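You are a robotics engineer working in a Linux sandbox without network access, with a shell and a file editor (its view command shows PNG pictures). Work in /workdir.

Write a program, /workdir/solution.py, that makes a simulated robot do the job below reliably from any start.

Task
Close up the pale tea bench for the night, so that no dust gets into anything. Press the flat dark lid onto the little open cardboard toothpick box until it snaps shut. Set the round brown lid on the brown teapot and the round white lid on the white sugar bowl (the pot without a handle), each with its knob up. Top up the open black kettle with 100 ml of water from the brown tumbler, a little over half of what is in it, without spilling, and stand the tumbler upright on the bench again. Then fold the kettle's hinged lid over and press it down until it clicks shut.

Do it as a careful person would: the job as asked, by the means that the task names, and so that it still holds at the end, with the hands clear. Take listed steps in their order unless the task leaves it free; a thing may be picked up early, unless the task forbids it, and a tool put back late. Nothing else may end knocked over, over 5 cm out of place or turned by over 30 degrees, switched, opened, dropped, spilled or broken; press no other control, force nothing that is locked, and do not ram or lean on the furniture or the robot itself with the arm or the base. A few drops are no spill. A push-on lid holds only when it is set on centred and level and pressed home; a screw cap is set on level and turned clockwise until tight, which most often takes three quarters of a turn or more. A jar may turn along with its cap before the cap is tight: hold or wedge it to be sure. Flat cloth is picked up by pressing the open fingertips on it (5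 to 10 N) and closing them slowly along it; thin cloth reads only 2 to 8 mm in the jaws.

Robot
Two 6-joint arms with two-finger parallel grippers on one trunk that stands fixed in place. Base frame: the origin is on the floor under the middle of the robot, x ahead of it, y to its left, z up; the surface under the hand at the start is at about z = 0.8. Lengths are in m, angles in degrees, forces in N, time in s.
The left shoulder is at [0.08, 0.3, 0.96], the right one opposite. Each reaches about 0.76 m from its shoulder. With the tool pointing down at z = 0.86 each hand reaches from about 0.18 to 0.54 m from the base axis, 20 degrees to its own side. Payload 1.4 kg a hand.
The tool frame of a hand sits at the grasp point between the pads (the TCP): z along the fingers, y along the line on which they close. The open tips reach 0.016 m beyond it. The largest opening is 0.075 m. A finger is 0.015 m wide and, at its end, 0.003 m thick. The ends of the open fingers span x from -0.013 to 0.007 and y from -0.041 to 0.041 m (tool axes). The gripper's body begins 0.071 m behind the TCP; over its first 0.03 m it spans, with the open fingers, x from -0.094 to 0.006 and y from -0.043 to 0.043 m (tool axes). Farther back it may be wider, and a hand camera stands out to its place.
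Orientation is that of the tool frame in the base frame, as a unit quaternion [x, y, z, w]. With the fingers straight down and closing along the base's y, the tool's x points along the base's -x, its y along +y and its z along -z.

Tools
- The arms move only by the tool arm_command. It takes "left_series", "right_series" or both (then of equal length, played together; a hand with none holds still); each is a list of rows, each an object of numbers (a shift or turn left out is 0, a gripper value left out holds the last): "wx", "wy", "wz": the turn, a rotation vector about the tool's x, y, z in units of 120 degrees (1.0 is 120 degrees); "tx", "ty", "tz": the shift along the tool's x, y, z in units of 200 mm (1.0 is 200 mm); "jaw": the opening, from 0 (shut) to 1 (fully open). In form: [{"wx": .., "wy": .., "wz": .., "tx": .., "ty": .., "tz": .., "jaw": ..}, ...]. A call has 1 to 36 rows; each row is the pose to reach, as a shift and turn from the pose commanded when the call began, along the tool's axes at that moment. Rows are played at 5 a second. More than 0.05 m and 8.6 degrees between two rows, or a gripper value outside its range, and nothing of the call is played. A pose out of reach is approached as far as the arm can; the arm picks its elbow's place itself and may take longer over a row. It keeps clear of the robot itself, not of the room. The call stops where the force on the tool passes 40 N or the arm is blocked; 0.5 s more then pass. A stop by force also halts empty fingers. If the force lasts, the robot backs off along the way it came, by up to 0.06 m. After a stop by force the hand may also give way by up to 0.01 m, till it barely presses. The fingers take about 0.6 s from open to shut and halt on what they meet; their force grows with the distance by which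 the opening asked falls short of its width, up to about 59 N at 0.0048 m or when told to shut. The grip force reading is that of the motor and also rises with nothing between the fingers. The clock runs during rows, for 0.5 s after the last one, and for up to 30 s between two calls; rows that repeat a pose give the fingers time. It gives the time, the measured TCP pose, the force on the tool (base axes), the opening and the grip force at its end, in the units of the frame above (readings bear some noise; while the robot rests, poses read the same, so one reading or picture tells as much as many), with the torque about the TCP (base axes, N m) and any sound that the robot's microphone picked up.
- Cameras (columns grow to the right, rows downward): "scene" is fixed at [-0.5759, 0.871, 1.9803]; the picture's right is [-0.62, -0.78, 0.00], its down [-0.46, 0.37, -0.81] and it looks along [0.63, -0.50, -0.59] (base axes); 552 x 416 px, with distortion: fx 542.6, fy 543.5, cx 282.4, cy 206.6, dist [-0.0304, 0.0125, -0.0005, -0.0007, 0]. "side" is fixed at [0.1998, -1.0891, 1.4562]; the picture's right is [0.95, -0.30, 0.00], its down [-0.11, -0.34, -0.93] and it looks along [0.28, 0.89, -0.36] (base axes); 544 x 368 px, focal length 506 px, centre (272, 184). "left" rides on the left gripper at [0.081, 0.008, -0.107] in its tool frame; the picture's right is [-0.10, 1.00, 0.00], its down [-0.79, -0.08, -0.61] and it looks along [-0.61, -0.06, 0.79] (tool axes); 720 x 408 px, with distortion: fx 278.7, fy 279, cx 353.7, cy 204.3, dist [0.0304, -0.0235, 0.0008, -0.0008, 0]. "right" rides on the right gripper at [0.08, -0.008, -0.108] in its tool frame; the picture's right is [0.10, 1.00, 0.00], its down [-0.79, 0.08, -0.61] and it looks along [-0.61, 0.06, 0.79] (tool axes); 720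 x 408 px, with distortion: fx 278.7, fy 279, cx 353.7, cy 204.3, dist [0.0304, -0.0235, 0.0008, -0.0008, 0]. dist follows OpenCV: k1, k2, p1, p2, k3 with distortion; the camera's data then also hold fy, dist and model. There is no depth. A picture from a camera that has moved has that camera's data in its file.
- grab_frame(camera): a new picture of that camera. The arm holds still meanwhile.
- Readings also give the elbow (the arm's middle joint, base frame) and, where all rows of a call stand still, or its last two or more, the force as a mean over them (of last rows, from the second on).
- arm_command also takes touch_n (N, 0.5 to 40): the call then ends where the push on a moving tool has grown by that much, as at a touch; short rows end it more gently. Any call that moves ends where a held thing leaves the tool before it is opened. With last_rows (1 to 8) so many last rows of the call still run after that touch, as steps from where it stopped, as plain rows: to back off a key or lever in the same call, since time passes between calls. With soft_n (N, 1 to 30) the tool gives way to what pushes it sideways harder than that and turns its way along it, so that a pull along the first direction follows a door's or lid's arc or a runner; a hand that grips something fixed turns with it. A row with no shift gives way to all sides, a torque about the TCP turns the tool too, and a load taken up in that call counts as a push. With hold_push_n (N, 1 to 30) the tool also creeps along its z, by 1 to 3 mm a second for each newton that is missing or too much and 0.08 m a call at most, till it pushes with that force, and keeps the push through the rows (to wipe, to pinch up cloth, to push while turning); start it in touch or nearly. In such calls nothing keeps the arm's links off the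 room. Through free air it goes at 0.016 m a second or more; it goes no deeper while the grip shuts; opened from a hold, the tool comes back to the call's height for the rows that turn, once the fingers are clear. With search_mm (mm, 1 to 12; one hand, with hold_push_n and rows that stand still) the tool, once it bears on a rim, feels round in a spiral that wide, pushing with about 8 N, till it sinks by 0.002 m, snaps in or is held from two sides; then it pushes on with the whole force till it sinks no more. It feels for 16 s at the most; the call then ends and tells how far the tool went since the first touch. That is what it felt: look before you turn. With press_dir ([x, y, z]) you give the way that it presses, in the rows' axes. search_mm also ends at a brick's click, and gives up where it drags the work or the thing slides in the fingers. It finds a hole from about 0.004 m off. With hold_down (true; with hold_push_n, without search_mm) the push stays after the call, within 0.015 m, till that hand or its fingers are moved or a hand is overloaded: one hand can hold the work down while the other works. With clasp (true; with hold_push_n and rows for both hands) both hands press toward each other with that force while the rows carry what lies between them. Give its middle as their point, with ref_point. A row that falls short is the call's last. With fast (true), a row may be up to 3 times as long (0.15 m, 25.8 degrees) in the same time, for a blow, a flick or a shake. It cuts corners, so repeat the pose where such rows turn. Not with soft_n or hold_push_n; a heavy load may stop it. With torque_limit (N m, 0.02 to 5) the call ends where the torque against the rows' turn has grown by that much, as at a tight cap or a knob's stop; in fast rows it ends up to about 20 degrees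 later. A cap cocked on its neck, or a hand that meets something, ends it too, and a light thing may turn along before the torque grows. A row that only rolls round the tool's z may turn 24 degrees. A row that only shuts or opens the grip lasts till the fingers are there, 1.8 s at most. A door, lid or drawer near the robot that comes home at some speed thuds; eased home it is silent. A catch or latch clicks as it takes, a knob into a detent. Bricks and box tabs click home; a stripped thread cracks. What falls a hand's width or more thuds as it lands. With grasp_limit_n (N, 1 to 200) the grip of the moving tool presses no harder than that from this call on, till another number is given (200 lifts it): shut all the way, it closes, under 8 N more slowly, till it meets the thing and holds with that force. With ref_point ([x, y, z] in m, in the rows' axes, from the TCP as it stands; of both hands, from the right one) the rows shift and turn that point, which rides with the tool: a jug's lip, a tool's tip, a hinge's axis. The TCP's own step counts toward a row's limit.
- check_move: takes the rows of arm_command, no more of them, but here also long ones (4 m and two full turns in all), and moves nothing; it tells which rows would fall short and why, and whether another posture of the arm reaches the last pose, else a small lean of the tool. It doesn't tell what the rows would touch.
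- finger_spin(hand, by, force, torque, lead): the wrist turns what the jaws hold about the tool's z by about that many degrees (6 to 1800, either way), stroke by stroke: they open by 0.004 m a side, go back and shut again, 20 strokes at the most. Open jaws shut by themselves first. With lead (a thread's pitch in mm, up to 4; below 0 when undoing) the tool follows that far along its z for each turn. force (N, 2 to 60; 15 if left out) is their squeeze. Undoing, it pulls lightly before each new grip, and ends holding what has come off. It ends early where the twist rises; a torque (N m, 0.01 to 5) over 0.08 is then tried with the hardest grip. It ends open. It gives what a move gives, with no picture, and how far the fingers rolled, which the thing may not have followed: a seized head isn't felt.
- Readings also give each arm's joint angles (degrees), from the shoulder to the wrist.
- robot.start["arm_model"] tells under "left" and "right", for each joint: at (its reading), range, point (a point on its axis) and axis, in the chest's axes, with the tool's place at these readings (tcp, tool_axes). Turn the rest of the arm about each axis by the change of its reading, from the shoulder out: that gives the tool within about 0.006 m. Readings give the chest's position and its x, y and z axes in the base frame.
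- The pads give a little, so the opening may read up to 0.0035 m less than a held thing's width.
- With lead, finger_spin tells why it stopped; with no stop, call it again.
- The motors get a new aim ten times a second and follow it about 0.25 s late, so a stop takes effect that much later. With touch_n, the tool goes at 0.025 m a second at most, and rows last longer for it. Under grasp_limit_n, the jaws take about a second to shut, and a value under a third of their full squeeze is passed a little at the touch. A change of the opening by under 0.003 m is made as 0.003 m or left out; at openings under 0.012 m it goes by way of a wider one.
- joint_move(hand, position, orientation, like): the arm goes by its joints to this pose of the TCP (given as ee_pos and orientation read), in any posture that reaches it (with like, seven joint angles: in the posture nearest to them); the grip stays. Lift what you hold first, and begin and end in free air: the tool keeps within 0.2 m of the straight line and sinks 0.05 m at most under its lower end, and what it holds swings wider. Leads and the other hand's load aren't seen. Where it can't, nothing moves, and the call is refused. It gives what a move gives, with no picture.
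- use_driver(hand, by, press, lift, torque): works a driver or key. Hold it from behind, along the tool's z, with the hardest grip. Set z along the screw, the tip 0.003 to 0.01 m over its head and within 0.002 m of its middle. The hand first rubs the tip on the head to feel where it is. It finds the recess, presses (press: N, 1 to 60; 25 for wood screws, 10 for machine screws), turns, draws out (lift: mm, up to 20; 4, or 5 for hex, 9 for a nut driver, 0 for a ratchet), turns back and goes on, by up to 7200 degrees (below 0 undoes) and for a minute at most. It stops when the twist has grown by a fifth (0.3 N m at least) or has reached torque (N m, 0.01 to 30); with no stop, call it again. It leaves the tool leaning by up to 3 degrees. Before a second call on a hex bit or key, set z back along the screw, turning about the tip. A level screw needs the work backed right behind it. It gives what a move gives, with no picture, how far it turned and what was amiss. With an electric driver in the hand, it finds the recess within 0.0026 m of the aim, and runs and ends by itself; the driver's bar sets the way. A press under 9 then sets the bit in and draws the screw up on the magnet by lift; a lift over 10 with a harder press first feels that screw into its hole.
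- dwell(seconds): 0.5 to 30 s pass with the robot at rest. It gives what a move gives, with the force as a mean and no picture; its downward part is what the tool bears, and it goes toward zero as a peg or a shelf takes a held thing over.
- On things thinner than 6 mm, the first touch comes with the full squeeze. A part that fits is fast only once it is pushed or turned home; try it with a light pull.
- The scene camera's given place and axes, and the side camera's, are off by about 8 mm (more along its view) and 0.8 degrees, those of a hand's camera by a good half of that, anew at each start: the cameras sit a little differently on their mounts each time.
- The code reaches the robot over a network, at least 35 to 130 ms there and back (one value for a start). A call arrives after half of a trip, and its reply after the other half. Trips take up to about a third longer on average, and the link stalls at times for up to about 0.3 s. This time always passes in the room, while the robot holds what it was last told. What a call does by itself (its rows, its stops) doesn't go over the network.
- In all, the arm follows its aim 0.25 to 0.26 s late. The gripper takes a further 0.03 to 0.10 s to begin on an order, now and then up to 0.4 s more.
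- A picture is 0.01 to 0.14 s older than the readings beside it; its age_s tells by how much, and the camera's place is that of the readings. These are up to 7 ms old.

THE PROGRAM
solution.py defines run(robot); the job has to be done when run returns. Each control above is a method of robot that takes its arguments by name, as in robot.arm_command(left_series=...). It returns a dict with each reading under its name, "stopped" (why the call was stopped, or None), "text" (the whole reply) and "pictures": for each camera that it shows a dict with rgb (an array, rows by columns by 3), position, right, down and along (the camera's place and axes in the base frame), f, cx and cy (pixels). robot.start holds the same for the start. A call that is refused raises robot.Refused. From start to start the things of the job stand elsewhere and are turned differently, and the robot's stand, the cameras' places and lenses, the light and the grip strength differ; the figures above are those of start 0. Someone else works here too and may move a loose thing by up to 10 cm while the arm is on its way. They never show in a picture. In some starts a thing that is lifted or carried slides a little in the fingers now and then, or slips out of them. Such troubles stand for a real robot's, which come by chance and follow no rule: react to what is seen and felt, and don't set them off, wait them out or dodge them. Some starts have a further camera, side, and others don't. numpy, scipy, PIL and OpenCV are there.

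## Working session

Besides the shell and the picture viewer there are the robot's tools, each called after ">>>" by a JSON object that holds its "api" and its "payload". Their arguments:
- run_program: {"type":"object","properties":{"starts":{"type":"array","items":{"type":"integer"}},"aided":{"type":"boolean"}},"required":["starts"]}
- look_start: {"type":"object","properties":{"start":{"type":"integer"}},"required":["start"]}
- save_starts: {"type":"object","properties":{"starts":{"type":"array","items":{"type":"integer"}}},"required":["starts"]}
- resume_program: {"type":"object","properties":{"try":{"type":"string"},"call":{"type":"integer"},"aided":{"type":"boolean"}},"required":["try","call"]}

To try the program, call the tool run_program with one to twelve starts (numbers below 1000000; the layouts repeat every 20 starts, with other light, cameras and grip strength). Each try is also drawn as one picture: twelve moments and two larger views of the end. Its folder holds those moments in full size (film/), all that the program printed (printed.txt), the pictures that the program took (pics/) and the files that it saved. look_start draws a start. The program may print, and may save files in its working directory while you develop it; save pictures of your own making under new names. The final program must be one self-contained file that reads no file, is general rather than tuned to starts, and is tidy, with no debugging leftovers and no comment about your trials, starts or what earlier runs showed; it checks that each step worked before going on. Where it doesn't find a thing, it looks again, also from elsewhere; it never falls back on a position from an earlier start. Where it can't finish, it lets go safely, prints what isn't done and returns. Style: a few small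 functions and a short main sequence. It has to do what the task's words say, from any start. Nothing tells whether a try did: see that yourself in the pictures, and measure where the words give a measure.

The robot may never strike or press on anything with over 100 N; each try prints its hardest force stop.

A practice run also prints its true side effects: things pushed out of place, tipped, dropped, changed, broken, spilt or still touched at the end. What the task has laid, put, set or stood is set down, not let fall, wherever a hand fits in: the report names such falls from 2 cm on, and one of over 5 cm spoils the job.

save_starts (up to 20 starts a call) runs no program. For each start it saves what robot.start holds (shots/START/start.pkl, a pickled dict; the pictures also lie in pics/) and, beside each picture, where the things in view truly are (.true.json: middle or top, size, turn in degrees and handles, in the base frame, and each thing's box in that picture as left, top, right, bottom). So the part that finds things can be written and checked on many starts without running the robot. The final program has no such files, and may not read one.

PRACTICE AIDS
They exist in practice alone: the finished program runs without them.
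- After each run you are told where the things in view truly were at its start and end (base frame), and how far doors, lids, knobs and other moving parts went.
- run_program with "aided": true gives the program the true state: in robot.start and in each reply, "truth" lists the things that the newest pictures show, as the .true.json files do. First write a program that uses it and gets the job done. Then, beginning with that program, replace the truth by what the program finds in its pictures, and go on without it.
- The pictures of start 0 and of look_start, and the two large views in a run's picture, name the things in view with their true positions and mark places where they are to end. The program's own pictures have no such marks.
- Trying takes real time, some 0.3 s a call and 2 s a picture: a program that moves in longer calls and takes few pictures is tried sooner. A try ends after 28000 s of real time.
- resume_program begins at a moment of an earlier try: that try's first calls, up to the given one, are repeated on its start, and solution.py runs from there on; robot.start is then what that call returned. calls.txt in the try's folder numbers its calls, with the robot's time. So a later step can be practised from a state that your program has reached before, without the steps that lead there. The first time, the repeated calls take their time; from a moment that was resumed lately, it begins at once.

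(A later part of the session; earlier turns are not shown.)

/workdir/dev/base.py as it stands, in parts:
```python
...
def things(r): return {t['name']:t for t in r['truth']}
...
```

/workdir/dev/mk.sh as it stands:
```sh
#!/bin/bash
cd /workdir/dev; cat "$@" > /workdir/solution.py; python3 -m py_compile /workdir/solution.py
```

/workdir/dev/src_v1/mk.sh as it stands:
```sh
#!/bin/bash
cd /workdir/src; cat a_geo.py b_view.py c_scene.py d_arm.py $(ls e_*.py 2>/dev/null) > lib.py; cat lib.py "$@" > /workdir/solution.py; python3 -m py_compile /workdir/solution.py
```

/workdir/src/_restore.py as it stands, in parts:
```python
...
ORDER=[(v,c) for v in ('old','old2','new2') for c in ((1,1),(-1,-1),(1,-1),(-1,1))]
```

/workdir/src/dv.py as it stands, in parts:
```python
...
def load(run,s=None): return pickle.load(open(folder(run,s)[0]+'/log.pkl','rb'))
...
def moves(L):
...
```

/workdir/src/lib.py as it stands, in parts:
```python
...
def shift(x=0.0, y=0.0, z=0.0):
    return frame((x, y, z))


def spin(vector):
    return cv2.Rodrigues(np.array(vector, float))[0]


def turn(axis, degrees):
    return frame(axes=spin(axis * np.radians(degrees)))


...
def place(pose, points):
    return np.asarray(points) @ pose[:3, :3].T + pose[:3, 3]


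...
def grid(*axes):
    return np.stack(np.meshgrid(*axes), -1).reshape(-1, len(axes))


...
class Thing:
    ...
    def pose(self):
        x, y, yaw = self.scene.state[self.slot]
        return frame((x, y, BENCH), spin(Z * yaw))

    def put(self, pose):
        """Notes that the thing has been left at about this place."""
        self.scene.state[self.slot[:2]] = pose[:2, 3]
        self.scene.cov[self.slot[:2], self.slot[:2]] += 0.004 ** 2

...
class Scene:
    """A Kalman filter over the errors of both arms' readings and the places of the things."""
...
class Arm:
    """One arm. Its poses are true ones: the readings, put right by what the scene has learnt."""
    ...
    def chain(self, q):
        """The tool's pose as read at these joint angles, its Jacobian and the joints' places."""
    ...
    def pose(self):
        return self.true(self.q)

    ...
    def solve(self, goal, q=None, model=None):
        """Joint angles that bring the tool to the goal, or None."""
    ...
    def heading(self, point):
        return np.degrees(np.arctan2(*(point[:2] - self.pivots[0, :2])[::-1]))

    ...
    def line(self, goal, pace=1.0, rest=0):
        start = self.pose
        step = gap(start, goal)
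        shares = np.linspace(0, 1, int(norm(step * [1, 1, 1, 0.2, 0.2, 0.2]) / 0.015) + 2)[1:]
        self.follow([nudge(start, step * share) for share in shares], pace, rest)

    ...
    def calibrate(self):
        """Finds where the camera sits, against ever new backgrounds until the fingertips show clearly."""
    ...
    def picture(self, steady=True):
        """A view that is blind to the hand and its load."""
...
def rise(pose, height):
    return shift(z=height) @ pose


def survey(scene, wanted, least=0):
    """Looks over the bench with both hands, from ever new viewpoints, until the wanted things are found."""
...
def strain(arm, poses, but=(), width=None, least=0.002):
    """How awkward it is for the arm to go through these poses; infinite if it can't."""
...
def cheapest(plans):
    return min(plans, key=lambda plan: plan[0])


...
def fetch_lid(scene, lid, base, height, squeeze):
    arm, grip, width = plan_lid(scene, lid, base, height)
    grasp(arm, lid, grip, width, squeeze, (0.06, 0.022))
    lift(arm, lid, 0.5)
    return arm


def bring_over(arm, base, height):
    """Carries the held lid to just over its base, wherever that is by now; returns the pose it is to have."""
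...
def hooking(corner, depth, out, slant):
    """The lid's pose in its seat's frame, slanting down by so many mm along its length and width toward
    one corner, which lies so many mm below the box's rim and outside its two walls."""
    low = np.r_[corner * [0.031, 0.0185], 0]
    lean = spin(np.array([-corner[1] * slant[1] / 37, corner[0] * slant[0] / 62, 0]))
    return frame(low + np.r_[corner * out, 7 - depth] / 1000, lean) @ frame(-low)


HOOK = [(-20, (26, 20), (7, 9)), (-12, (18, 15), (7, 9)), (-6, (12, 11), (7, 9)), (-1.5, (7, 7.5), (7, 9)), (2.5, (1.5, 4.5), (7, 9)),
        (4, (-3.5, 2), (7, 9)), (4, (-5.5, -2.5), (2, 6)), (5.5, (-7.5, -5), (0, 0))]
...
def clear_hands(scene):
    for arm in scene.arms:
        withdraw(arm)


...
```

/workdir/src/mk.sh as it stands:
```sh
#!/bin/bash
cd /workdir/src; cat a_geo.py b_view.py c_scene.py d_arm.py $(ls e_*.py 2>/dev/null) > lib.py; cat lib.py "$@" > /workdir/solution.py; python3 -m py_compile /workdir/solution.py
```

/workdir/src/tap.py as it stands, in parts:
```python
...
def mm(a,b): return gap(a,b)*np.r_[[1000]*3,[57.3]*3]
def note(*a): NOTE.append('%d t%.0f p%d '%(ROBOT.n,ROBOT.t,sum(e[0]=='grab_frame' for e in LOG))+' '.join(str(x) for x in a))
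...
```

```bash
cd /workdir/src; grep -n "def plot" -A22 ../dev/vw.py; cat > t66.py <<'E'
from dv import *
D=pickle.load(open('/tmp/lag47.pkl','rb'))
im=np.full((4*250,6*270,3),255,np.uint8)
for r,s in enumerate([44,36,31,42]):
    R=D[s]['left']; q,qc,q0,qc0=[np.degrees(R[:,3+6*k:9+6*k]) for k in range(4)]; rad=np.hypot(R[:,27]-.08,R[:,28]-.3)
    for j in range(6):
        cx,cy=270*j+135,250*r+125
        for k in (-2,-1,0,1,2): cv2.line(im,(cx-125,cy+50*k),(cx+125,cy+50*k),(200,200,200),1)
        cv2.line(im,(cx,cy-120),(cx,cy+120),(200,200,200),1); cv2.putText(im,f's{s} J{j+1}',(cx-125,cy-105),0,.5,(0,0,0))
        for x,y,c in zip(np.clip(q[:,j]-q0[:,j],-3,3),np.clip((qc-q)[:,j],-2.4,2.4),np.clip((rad-.15)/.35,0,1)):
            cv2.circle(im,(int(cx+40*x),int(cy-50*y)),2,(int(255*(1-c)),0,int(255*c)),-1)
cv2.imwrite('/workdir/view/a.png',im)
E
python3 t66.py
```

```text
15:def plot(series,w=300,h=240,xl=None,yl=None,title=''):
16-    im=np.full((h,w,3),255,np.uint8); allp=np.vstack([np.c_[x,y] for x,y in series]); xl=xl or (allp[:,0].min(),allp[:,0].max()); yl=yl or (allp[:,1].min(),allp[:,1].max())
17-    f=lambda x,y:np.c_[(np.array(x)-xl[0])/(xl[1]-xl[0]+1e-9)*(w-10)+5,h-5-(np.array(y)-yl[0])/(yl[1]-yl[0]+1e-9)*(h-10)].round().astype(np.int32)
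18-    cv2.polylines(im,[f(xl,[0,0]),f([0,0],yl)],False,(200,200,200))
19-    for (x,y),c in zip(series,[(0,0,200),(200,0,0),(0,150,0),(150,0,150),(0,0,0),(200,130,0)]*5):
20-        P=f(x,y); cv2.polylines(im,[P],False,c,1,cv2.LINE_AA)
21-        for p in P: cv2.circle(im,tuple(map(int,p)),1,c,-1)
22-    cv2.putText(im,'%s x%.3g..%.3g y%.3g..%.3g'%(title,*xl,*yl),(4,h-4),0,.38,(0,0,0)); return im
23-def lastrun():
24-    import os; return int(sorted(os.listdir('/workdir/runs'))[-1][:3])
```

View /workdir/view/a.png

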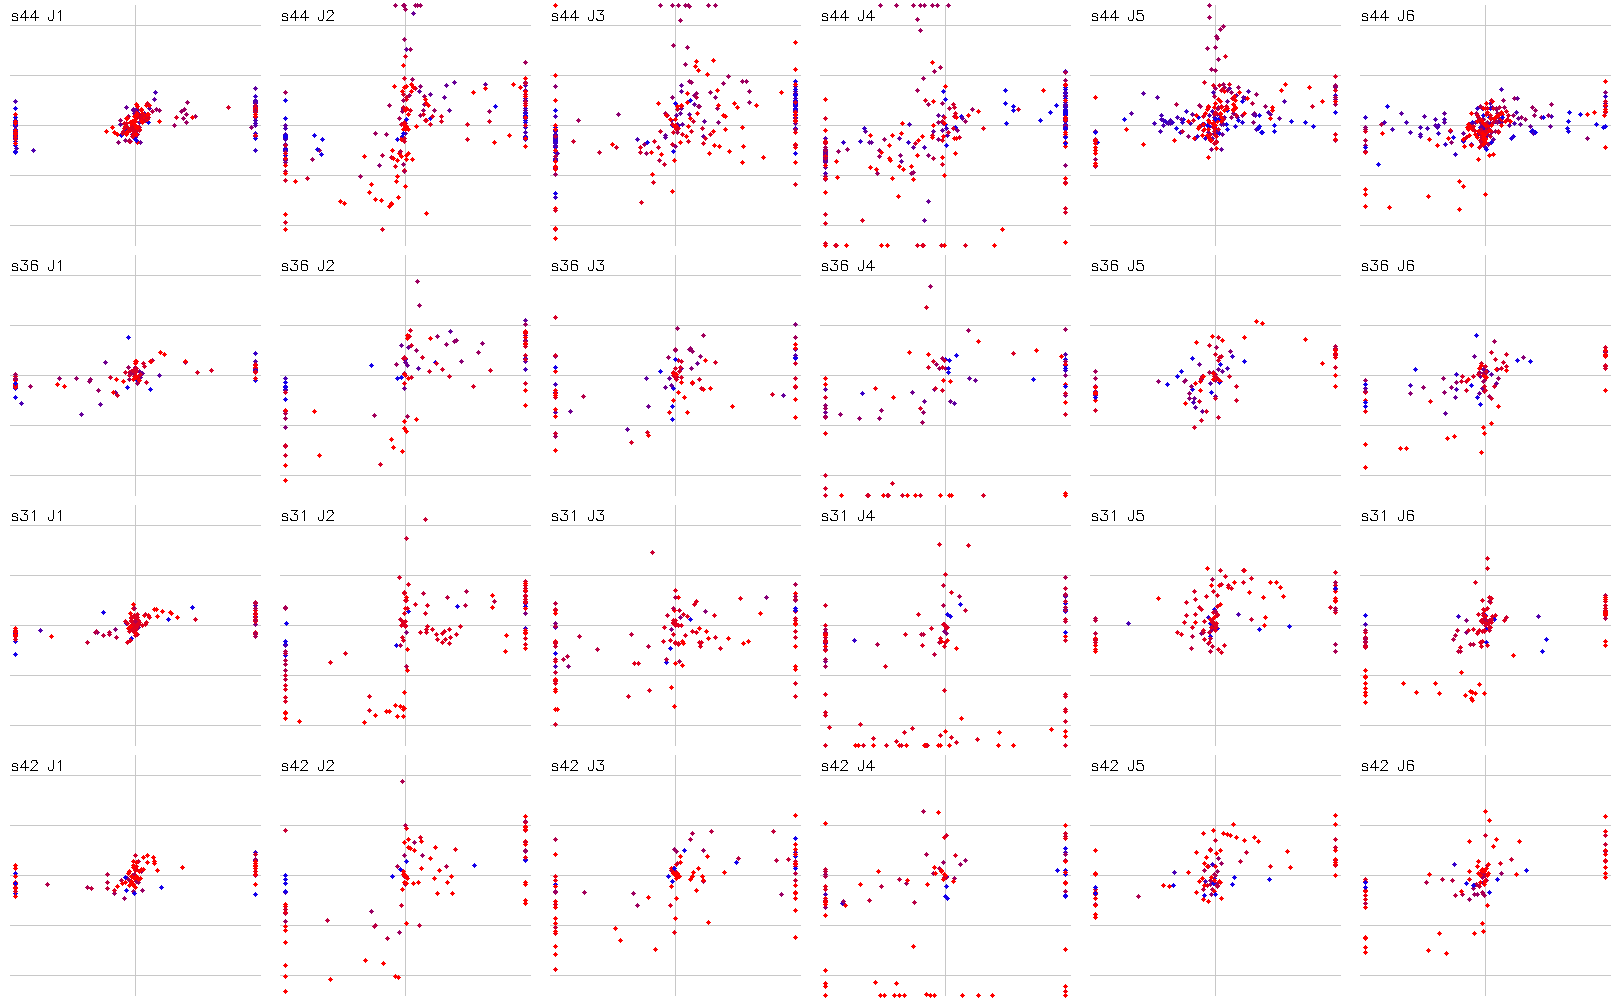

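```bash
cd /workdir/src; cat > t67.py <<'E'
"lag per call: t67.py run start from to"
from dv import *
np.set_printoptions(precision=2)
run,s,i,j=sys.argv[1:5]; last={}
for n,a,kw,q in moves(load(run,s)):
    qc=a.solve(a.command,a.q,lambda q:a.chain(q)[0])
    if a.side in last and int(i)<=n<=int(j) and qc is not None: print(n,a.side[0],len(kw[a.side+'_series']),'dq',np.degrees(a.q-last[a.side][0]),'dc',np.degrees(qc-last[a.side][1]),'lag',np.degrees(qc-a.q))
    last[a.side]=(a.q.copy(),qc)
E
export OMP_NUM_THREADS=1; grep -n "hook_on" ../runs/047_start44/notes.txt | head; python3 t67.py 47 44 56 100
```

```text
8:65 t102 p15 hook_on 5.2 [-3.7  1.6  4.1]
11:86 t130 p19 hook_on 5.0 [-3.3  0.8  2.5]
58 l 15 dq [-15.46   8.13   7.4  -18.15 -19.61  -8.41] dc [-16.04   9.47   7.31 -18.11 -19.95  -8.74] lag [-0.38  0.53  0.46 -0.56 -0.83 -0.52]
59 l 3 dq [ 0.98  0.39  1.68 -3.09  0.17  0.9 ] dc [ 1.36  0.04  2.1  -3.14  1.13  1.59] lag [-0.    0.18  0.88 -0.61  0.14  0.16]
60 l 3 dq [ 1.17 -0.06  1.86 -2.43  0.42  1.25] dc [ 1.44  0.04  1.66 -2.3   0.92  1.38] lag [ 0.27  0.28  0.68 -0.49  0.64  0.29]
61 l 3 dq [ 1.23  0.1   1.07 -1.63  1.25  1.24] dc [ 1.26  0.42  0.72 -1.66  0.98  1.15] lag [ 0.3   0.6   0.33 -0.52  0.37  0.19]
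62 l 3 dq [ 1.21  0.5   0.62 -1.65  0.42  1.02] dc [ 1.03  0.47  0.67 -1.76  0.21  0.94] lag [ 0.12  0.56  0.38 -0.63  0.16  0.11]
63 l 2 dq [ 0.54 -0.05  0.55 -0.85  0.07  0.46] dc [ 0.72 -0.87  0.8  -1.19  0.24  0.83] lag [ 0.3  -0.25  0.63 -0.97  0.33  0.48]
64 l 7 dq [ 4.34 -0.45 -0.77  0.51  7.67  1.19] dc [ 4.4  -0.38 -1.78  1.55  8.11  1.07] lag [ 0.36 -0.19 -0.38  0.07  0.76  0.36]
65 l 10 dq [ 4.24  4.04 -8.52 10.26  8.94  0.48] dc [ 4.17  5.46 -8.36 10.58  8.59  0.47] lag [ 0.3   1.24 -0.23  0.39  0.42  0.35]
66 l 4 dq [ 0.13 -1.12 -2.42  4.69  0.1   0.31] dc [ 0.02 -3.38 -2.1   4.28  0.01  0.01] lag [ 0.19 -1.02  0.09 -0.02  0.33  0.05]
71 l 4 dq [  2.91 -12.02  -1.42  12.13   0.96   2.56] dc [  2.67 -11.53  -1.29  11.9    0.68   2.24] lag [-0.05 -0.53  0.21 -0.24  0.05 -0.28]
72 l 3 dq [-0.42  0.4  -0.05 -0.42 -0.65 -0.84] dc [-0.72  1.71  0.29 -0.79 -0.94 -0.91] lag [-0.35  0.78  0.55 -0.61 -0.23 -0.35]
73 l 3 dq [-0.23  0.48  0.48  0.31  0.46  0.28] dc [-0.19  0.11  0.51  0.81  0.92  0.93] lag [-0.31  0.41  0.59 -0.1   0.23  0.31]
74 l 3 dq [ 0.07 -0.56  0.01 -0.15 -0.37  0.41] dc [ 0.18 -1.58 -1.01 -0.35 -0.63  0.15] lag [-0.2  -0.6  -0.43 -0.3  -0.02  0.05]
79 l 15 dq [-15.5    7.92   7.48 -18.32 -18.86  -8.99] dc [-15.58   9.05   8.53 -19.11 -19.52  -9.12] lag [-0.27  0.53  0.62 -1.09 -0.69 -0.08]
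80 l 3 dq [ 1.28  0.46  1.8  -3.45  0.09  1.65] dc [ 1.77  0.22  2.04 -3.38  1.12  2.14] lag [ 0.22  0.28  0.86 -1.02  0.34  0.41]
81 l 3 dq [ 1.32 -0.04  1.85 -2.66  0.58  1.42] dc [ 1.55  0.17  1.45 -2.17  1.    1.17] lag [ 0.45  0.49  0.46 -0.53  0.75  0.15]
82 l 3 dq [ 1.51  0.74  0.59 -1.52  1.03  0.71] dc [ 1.22  0.53  0.5  -1.27  0.89  0.76] lag [ 0.16  0.28  0.37 -0.29  0.62  0.2 ]
83 l 2 dq [ 0.61  0.02  0.41 -0.78  0.3   0.74] dc [ 0.73 -0.23  0.9  -1.46  0.37  1.07] lag [ 0.29  0.03  0.86 -0.96  0.68  0.53]
84 l 3 dq [ 1.28 -0.04  1.2  -1.69  0.99  1.58] dc [ 1.03 -0.87  1.18 -1.71  0.53  1.24] lag [ 0.04 -0.8   0.83 -0.98  0.22  0.19]
85 l 7 dq [ 3.64 -0.73 -0.71  0.69  6.94  0.34] dc [ 3.98 -0.11 -2.12  1.99  7.5   0.3 ] lag [ 0.38 -0.17 -0.57  0.32  0.79  0.14]
86 l 10 dq [ 4.33  4.83 -9.68 11.39  8.64  0.29] dc [ 4.39  5.86 -8.94 11.05  8.6   0.49] lag [ 0.44  0.86  0.17 -0.02  0.75  0.34]
87 l 3 dq [ 0.06  0.15 -0.03 -0.06  0.2   0.27] dc [-0.01  0.8   1.39  0.4   0.27  0.03] lag [0.37 1.51 1.6  0.43 0.81 0.1 ]
88 l 3 dq [ 0.05  0.01  0.13 -0.26  0.    0.07] dc [-0.01  0.8   0.62  0.37  0.27  0.02] lag [0.31 2.3  2.08 1.07 1.08 0.05]
89 l 3 dq [ 0.03 -0.01  0.37 -0.68 -0.18 -0.04] dc [-0.02  0.78  0.65  0.36  0.27  0.02] lag [0.26 3.1  2.36 2.12 1.54 0.11]
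90 l 3 dq [ 0.    0.31  0.34 -0.78  0.04  0.27] dc [-0.02  0.76  0.69  0.36  0.28  0.03] lag [ 0.23  3.55  2.71  3.26  1.78 -0.13]
91 l 3 dq [ 0.05  0.32  0.09 -0.32  0.14  0.  ] dc [-0.03  0.75  0.71  0.35  0.28  0.03] lag [ 0.16  3.98  3.32  3.93  1.92 -0.1 ]
92 l 3 dq [ 0.01 -0.25  0.84 -1.21  0.22 -0.11] dc [-0.03  0.73  0.74  0.33  0.28  0.03] lag [0.11 4.96 3.22 5.46 1.98 0.04]
93 l 4 dq [-0.17 -0.14 -0.24 -0.4  -0.37 -0.22] dc [-0.11 -4.96 -3.22 -5.46 -1.98 -0.04] lag [0.17 0.14 0.24 0.4  0.37 0.22]
94 l 5 dq [-0.14 -2.31 -3.37  8.36  0.   -0.11] dc [-0.38 -3.14 -4.04  8.3  -0.27 -0.46] lag [-0.08 -0.69 -0.43  0.35  0.1  -0.13]
97 l 3 dq [-0.01  2.11  1.33 -3.72  0.07  0.08] dc [-0.2   3.08  2.73 -5.16 -0.18 -0.17] lag [-0.27  0.27  0.98 -1.09 -0.15 -0.39]
98 l 3 dq [-0.36  0.19  0.88 -0.16  0.02 -0.4 ] dc [-0.    0.83  0.56  0.98  0.9  -0.01] lag [0.09 0.91 0.65 0.06 0.72 0.  ]
99 l 3 dq [ 0.12 -0.    0.36 -0.53  0.25  0.09] dc [-0.01  0.79  0.58  0.35  0.28  0.01] lag [-0.04  1.7   0.87  0.94  0.75 -0.08]
100 l 3 dq [-0.07 -0.01  0.27 -0.61 -0.1  -0.05] dc [-0.01  0.77  0.61  0.35  0.27  0.01] lag [ 0.01  2.48  1.21  1.89  1.12 -0.02]
```

```bash
cd /workdir/src; cat > x17.py <<'E'
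def rel():
    l,b=TRUTH['toothpick box lid'],TRUTH['empty toothpick box']; return np.r_[spin(-Z*np.radians(b['yaw']))@(np.array(l['centre'])-b['centre'])*1000-[0,0,7],(l['yaw']-b['yaw']+90)%180-90,l['tilt']]
def flat(stop): return np.r_[stop[0],stop[1],stop[2]]
def finer(table,first,n):
    rows=[flat(s) for s in table]; out=rows[:first]
    for a,b in zip(rows[first-1:],rows[first:]): out+=[a+(b-a)*(k+1)/n for k in range(n)]
    return [(r[0],r[1:3],r[3:]) for r in out]
def tables():
    old=list(HOOK); head=lambda s:[(d,o,s) for d,o,_ in old[:4]]
    new=old[:6]+[(4.5,(-5.5,-2.5),(7,9)),(4.5,(-9,-4.5),(2,6)),(5.5,(-11.5,-7),(0,0))]
    S=(4,4); rest=head(S)+[(3,(4,6),S),(6,(0,5.5),S),(6,(-3,5),S),(6,(-3.5,1),S),(6,(-4,-3),S),(6,(-7,-3.5),(3,3)),(6,(-7.5,-6.5),(1.5,1.5)),(6,(-9,-8),(0,0))]
    S=(6,6); mid=head(S)+[(2,(4,6),S),(5,(0,5),S),(5.5,(-3,4),S),(5.5,(-4,0.5),S),(5.5,(-5,-3),S),(5.5,(-8,-4),(4,4)),(5.5,(-9,-7),(2,2)),(5.5,(-11,-9),(0,0))]
    T={'old':old,'new':new,'old2':finer(old,4,2),'new2':finer(new,4,2),'rest':rest,'mid':mid}
    T.update(globals().get('MORE',{})); return T
def experiment(robot,sc,arm):
    box=sc.things['box']; arm.picture(); T=tables(); home=box.pose[:3,3]
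    for v,corner in ORDER:
        seat=bring_over(arm,box,.013); zs=[]; b=np.array(TRUTH['empty toothpick box']['centre'])
        ways=lambda c:[seat@hooking(c,*stop)@inv(arm.held) for stop in T[v]]
        cost,corner=cheapest((strain(arm,ways(c)[1::2],[box]),c) for c in (np.array([corner]) if corner else grid([-1,1],[-1,1]))); way=ways(corner)
        out=(seat[:2,:2]*corner).T@place(turn(Z,arm.heading(seat[:3,3])),X)[:2]
        if cost==np.inf: print(v,corner,'inf'); continue
        for tool in way:
            arm.line(tool,.3,rest=1); zs.append(np.r_[rel(),mm(tool,arm.pose)[2],spin(-Z*np.radians(TRUTH['empty toothpick box']['yaw']))[:2]@(TRUTH['empty toothpick box']['centre']-b)*1000])
        h=(arm.pose@arm.held)[2,3]-seat[2,3]
        print(v,corner,'cost %.1f'%cost,out,'h %.1f'%(h*1000),rel(),'moved',(TRUTH['empty toothpick box']['centre']-b)[:2]*1000,'dz',np.array(zs)[3:,5].round().astype(int))
        note(v,corner,'\n',np.array(zs[3:]))
        if rel()[2]<4.5: arm.line(shift(*(home-(arm.pose@arm.held)[:3,3])[:2])@arm.pose,.3)
        box.put(arm.pose@arm.held)
        for k in range(3):
            laid=arm.pose; arm.line(rise(arm.pose,.012),.3)
            if TRUTH['empty toothpick box']['centre'][2]<.812: break
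            print('hanging',k); arm.line(laid,.3); arm.line(laid@turn(Z,3),.3)
        else: return
        arm.line(rise(arm.pose,.01),.3)
E
export OMP_NUM_THREADS=1; python3 mkx.py 47 44 15 x17.py "ORDER=[(v,(1,1)) for v in ('rest','mid')*5]" && echo ok
```

```text
ok
```

>>> {"api": "resume_program", "payload": {"try": "047_start44", "call": 57, "aided": true}}

```text
start 44: the program ran to its end; ended at 312 s after 186 calls; force stops 0; side effects: pick box/cap is still touched; picture: runs/054_start44/film.png
truly, at the start (base frame, m): empty toothpick box middle [0.449, 0.226, 0.81], turned -134.0 degrees; teapot lid middle [0.353, -0.185, 0.816], turned 88.0 degrees; brown teapot middle [0.526, -0.181, 0.847], turned 11.0 degrees; sugar bowl lid middle [0.39, -0.014, 0.818], turned -153.0 degrees; sugar bowl middle [0.53, 0.03, 0.832], turned 90.0 degrees; smoked tumbler middle [0.53, 0.38, 0.865], turned 90.0 degrees; kettle middle [0.59, 0.187, 0.914], turned -90.0 degrees; tea bench top [0.53, -0.05, 0.8], turned 90.0 degrees; kettle lid middle [0.591, 0.165, 1.072], turned to 82.0 degrees (shut 0.0, open 82.0); toothpick box lid middle [0.38, 0.28, 0.804], turned 90.0 degrees; white guest towel middle [0.424, 0.44, 0.812], its own corners [[0.478, 0.378, 0.803], [0.481, 0.383, 0.809], [0.503, 0.397, 0.807], [0.479, 0.376, 0.819]], 29% lying open; blue teacup middle [0.45, -0.45, 0.836], turned -140.0 degrees; kettle switch middle [0.493, 0.163, 0.838], turned to 0.0 degrees (shut 0.0, open 14.0); kettle base middle [0.59, 0.218, 0.811], turned -90.0 degrees; tea tray middle [0.49, -0.54, 0.825], turned 90.0 degrees; teaspoon middle [0.56, -0.55, 0.816], turned 95.0 degrees
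truly, at the end (base frame, m): empty toothpick box middle [0.453, 0.211, 0.814], turned -142.0 degrees; teapot lid middle [0.353, -0.185, 0.816], turned 88.0 degrees; brown teapot middle [0.526, -0.181, 0.847], turned 11.0 degrees; sugar bowl lid middle [0.39, -0.014, 0.818], turned -153.0 degrees; sugar bowl middle [0.53, 0.03, 0.832], turned 90.0 degrees; smoked tumbler middle [0.53, 0.38, 0.865], turned 90.0 degrees; kettle middle [0.59, 0.187, 0.914], turned -90.0 degrees; tea bench top [0.53, -0.05, 0.8], turned 90.0 degrees; kettle lid middle [0.591, 0.165, 1.072], turned to 82.0 degrees (shut 0.0, open 82.0); toothpick box lid middle [0.453, 0.209, 0.826], turned 39.0 degrees; kettle switch middle [0.493, 0.163, 0.838], turned to 0.0 degrees (shut 0.0, open 14.0); kettle base middle [0.59, 0.218, 0.811], turned -90.0 degrees; white guest towel middle [0.424, 0.44, 0.812], its own corners [[0.478, 0.378, 0.803], [0.481, 0.383, 0.809], [0.503, 0.397, 0.807], [0.479, 0.376, 0.819]], 29% lying open; blue teacup middle [0.45, -0.45, 0.836], turned -140.0 degrees; kettle base cord middle [0.786, 0.344, 0.827]; tea tray middle [0.49, -0.54, 0.825], turned 90.0 degrees
truly, parts that move: kettle lid turns from 0 (shut) to 82 (open) degrees: 82 at the start, 82 to 82 on the way, 82 at the end; kettle switch turns from 0 (shut) to 14 (open) degrees: 0 at the start, 0 to 0 on the way, 0 at the end
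rest [1 1] cost 1.3 [ 0.5 -0.8] h 0.6 [0.7 0.7 2.  1.  1. ] moved [  0. -11.] dz [-1  0  0  2  0  0  0 -2  0]
mid [1 1] cost 0.7 [ 0.5 -0.8] h 0.9 [-0.7  0.7  3.   1.   0. ] moved [ -2. -13.] dz [ 0  0 -1  1  1  1  2 -3 -1]
rest [1 1] cost 1.1 [ 0.5 -0.8] h 1.0 [0. 0. 3. 0. 1.] moved [  1. -12.] dz [ 1 -1  0  0  0  0  1  0  0]
mid [1 1] cost 1.1 [ 0.5 -0.8] h 0.7 [-0.7 -0.7  2.   0.   1. ] moved [ -2. -14.] dz [-2  1  1  0 -1  2  2 -3 -1]
rest [1 1] cost 1.3 [ 0.5 -0.8] h 1.8 [-1.4  0.   3.   0.   1. ] moved [  0. -11.] dz [ 0 -1  1  0  0  1  1 -2  1]
mid [1 1] cost 1.1 [ 0.5 -0.8] h 4.4 [0.8 4.9 6.  1.  1. ] moved [-1. -8.] dz [-2  2 -1 -1  3  2  2  2  3]
rest [1 1] cost 0.7 [ 0.5 -0.9] h 1.4 [0. 0. 3. 0. 1.] moved [  0. -11.] dz [ 1  0  0  1  0  0 -1  0  0]
mid [1 1] cost 1.4 [ 0.5 -0.8] h 4.3 [0.7 2.1 5.  1.  0. ] moved [ -1. -10.] dz [-3  2  1  1  3  2  0  1  3]
hanging 0
hanging 1
hanging 2
```

```bash
cd /workdir; grep -v "survey$\|let_go\|check_rim \[0. 0. 0.\]\|confirm\|check_hold" runs/054_start44/notes.txt | head -70
```

```text
21 t111 p4 rest [1 1] 
 [[-7.2 -8.4 13.   1.   7.  -0.7  0.   0. ]
 [-5.1 -6.3  9.   1.   7.  -0.4  0.   0. ]
 [-1.5 -5.6  6.   0.   7.  -0.5  0.   0. ]
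 [-0.1 -5.7  8.   0.   7.   1.7  0.7  0.7]
 [ 0.6 -2.1  7.  -1.   7.   0.3  2.9  1.3]
 [ 0.   0.   7.  -1.   7.   0.3  2.9  2.7]
 [-0.7 -0.7  5.  -1.   6.   0.4  4.4  4.1]
 [ 0.7  0.7  2.   0.   2.  -2.2  7.9  3.3]
 [ 0.7  0.7  2.   1.   1.  -0.4  7.9  7.6]]
43 t138 p7 mid [1 1] 
 [[-9.4 -9.  16.   0.  11.  -0.3  0.   0. ]
 [-5.8 -5.6 13.   0.  11.   0.2  0.   0. ]
 [-0.8 -6.4  9.   0.  11.  -0.7  0.   0. ]
 [-0.9 -4.9 10.  -1.  11.   0.6  1.4 -0. ]
 [-1.5 -2.8 10.  -1.  10.   0.9  3.6  0.6]
 [-0.7 -0.7 10.   0.  11.   0.7  2.9  4.2]
 [-1.4  0.   9.   0.   7.   1.6  3.6  4.9]
 [ 0.   0.   2.   0.   3.  -2.9 12.1  3.3]
 [-0.7  0.7  3.   1.   0.  -0.6 10.7  7.6]]
65 t165 p10 rest [1 1] 
 [[-8.  -7.5 16.  -1.   7.   1.4  0.   0. ]
 [-4.5 -8.3  9.   0.   7.  -0.9  0.   0. ]
 [-2.3 -6.3  6.   0.   7.  -0.5  0.7  0.7]
 [-0.3 -5.6  7.  -2.   7.   0.3  2.2  0.6]
 [-0.1 -4.2  6.   0.   7.  -0.3  4.3  1.3]
 [-0.7  0.7  7.   0.   7.   0.3  4.3  2.7]
 [ 0.   0.   7.   0.   5.   1.1  3.7  4.8]
 [ 0.7  0.7  5.   0.   2.   0.2  7.3  5.4]
 [ 0.   0.   3.   0.   1.  -0.   8.1  8.9]]
87 t192 p13 mid [1 1] 
 [[-7.9 -9.1 14.   0.  10.  -1.9  0.   0. ]
 [-7.2 -6.9 14.   0.  11.   1.4  0.   0. ]
 [-2.9 -5.6 11.   0.  11.   0.7  0.   0. ]
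 [ 0.5 -5.   9.  -1.  11.   0.2  0.7  0.7]
 [-0.1 -2.8  9.  -1.  10.  -0.7  3.6  0.6]
 [-2.1 -0.7 11.   0.  10.   1.6  2.9  4.2]
 [-0.7  0.7 10.   0.   7.   2.3  3.6  3.5]
 [ 0.   0.   2.   0.   3.  -2.8 10.7  4.8]
 [-0.7 -0.7  2.   0.   1.  -0.7 11.6  8.1]]
109 t218 p16 rest [1 1] 
 [[-6.  -9.7 14.   0.   7.  -0.1  0.   0. ]
 [-3.8 -6.2  9.  -1.   7.  -1.   0.   0. ]
 [-2.3 -6.3  7.   0.   7.   0.9  0.   0. ]
 [-0.2 -5.7  6.  -1.   7.  -0.3  1.4 -0. ]
 [-0.8 -4.9  6.   1.   7.  -0.3  2.9  4.2]
 [-0.7 -2.1  7.   1.   7.   0.6  2.9  4.2]
 [ 0.   0.   5.   1.   5.   0.6  4.9  4.9]
 [ 0.   0.   3.   0.   2.  -1.5  8.7  5.4]
 [-1.4  0.   3.   0.   1.   0.8  8.   7.5]]
131 t246 p19 mid [1 1] 
 [[-7.4 -8.2 14.   0.  10.  -2.3  0.   0. ]
 [-6.6 -6.1 14.  -1.  10.   1.5  0.   0. ]
 [-0.9 -6.3  8.  -1.  10.  -1.2  0.   0. ]
 [ 0.5 -6.4  8.  -1.  11.  -1.1  2.1  0.6]
 [-2.8  0.  13.   0.  11.   3.4  2.9  1.4]
 [-1.4  0.  12.   0.  10.   2.2  3.6  2.1]
 [-1.4  2.9  9.   1.   7.   2.1  5.7  2.7]
 [ 0.8  3.5  8.   1.   4.   2.1  5.   3.4]
 [ 0.8  4.9  6.   1.   1.   2.9  6.4  4.8]]
154 t272 p23 rest [1 1] 
 [[-8.6 -8.3 15.   0.   7.   1.3  0.   0. ]
 [-4.3 -4.2 10.   0.   7.   0.2  0.   0. ]
 [-2.2 -6.3  6.   0.   7.  -0.3  0.   0. ]
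 [-0.8 -4.9  7.   0.   7.   0.6  1.4 -0. ]
 [ 0.7 -2.1  7.   0.   7.   0.1  2.1  0.7]
 [ 0.   0.   7.   0.   7.   0.3  2.9  2.8]
 [ 0.7 -0.7  5.   0.   5.  -0.7  5.7  2.7]
 [ 0.   0.   4.   1.   2.  -0.3  6.5  7.7]
 [ 0.   0.   3.   0.   1.   0.4  7.9  7.6]]
```

```bash
cd /workdir/src; cat > x18.py <<'E'
def rel():
    l,b=TRUTH['toothpick box lid'],TRUTH['empty toothpick box']; return np.r_[spin(-Z*np.radians(b['yaw']))@(np.array(l['centre'])-b['centre'])*1000-[0,0,7],(l['yaw']-b['yaw']+90)%180-90,l['tilt']]
def table(d,S=(4,4)):
    return [(-20,(26,20),S),(-12,(19,16),S),(-6,(14,13),S),(-1.5,(10,10),S),(3,(7,8),S),(d,(2,6.5),S),(d,(-3,5.5),S),(d,(-3.5,1),S),(d,(-4,-3.5),S),(d,(-7,-4),(3,3)),(d,(-7.5,-7),(1.5,1.5)),(6,(-9,-8),(0,0))]
def _run(robot):
    sc=Scene()
    for arm in [Arm(robot,sc,side) for side in ("left","right")]: arm.calibrate()
    survey(sc,sc.things.values(),least=3); box,lid=sc.things['box'],sc.things['box lid']
    for k in range(3):
        try: clear_hands(sc); survey(sc,[box,lid]); arm=fetch_lid(sc,lid,box,.013,25); bring_over(arm,box,.013); break
        except Trouble as e: note(e); box.sure=lid.sure=False
    home=box.pose[:3,3]
    for v in ORDER:
        seat=bring_over(arm,box,.013); zs=[]; b=np.array(TRUTH['empty toothpick box']['centre'])
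        ways=lambda c:[seat@hooking(c,*stop)@inv(arm.held) for stop in table(*v)]
        cost,corner=cheapest((strain(arm,ways(c)[1::2],[box]),c) for c in grid([-1,1],[-1,1])); way=ways(corner)
        out=(seat[:2,:2]*corner).T@place(turn(Z,arm.heading(seat[:3,3])),X)[:2]
        for tool in way:
            arm.line(tool,.3,rest=1); zs.append(np.r_[rel(),mm(tool,arm.pose)[2],((arm.pose@arm.held)@shift(z=.004))[2,3]*1000-817-rel()[2],arm.slack*1000,arm.force[2],spin(-Z*np.radians(TRUTH['empty toothpick box']['yaw']))[:2]@(TRUTH['empty toothpick box']['centre']-b)*1000])
        h=(arm.pose@arm.held)[2,3]-seat[2,3]; zs=np.array(zs)
        note('RES',v,corner,'cost %.1f'%cost,out,'h %.1f'%(h*1000),rel().round().astype(int),'moved',zs[-1,9:].round().astype(int),'bias %.1f'%zs[:5,6].mean(),'slack',zs[4:,7].round().astype(int))
        note(v,corner,'\n',zs[3:])
        if 'snap' in sc.heard: return note('RES snapped')
        if rel()[2]<4.5: arm.line(shift(*(home-(arm.pose@arm.held)[:3,3])[:2])@arm.pose,.3)
        box.put(arm.pose@arm.held)
        laid=arm.pose; arm.line(rise(arm.pose,.012),.3)
        if TRUTH['empty toothpick box']['centre'][2]>.812: return note('RES hanging')
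        arm.line(rise(arm.pose,.01),.3)
ORDER=[(6,),(7.5,),(6,),(7.5,),(5,)]
E
./mk.sh tap.py x18.py
```

```text
(no output)
```

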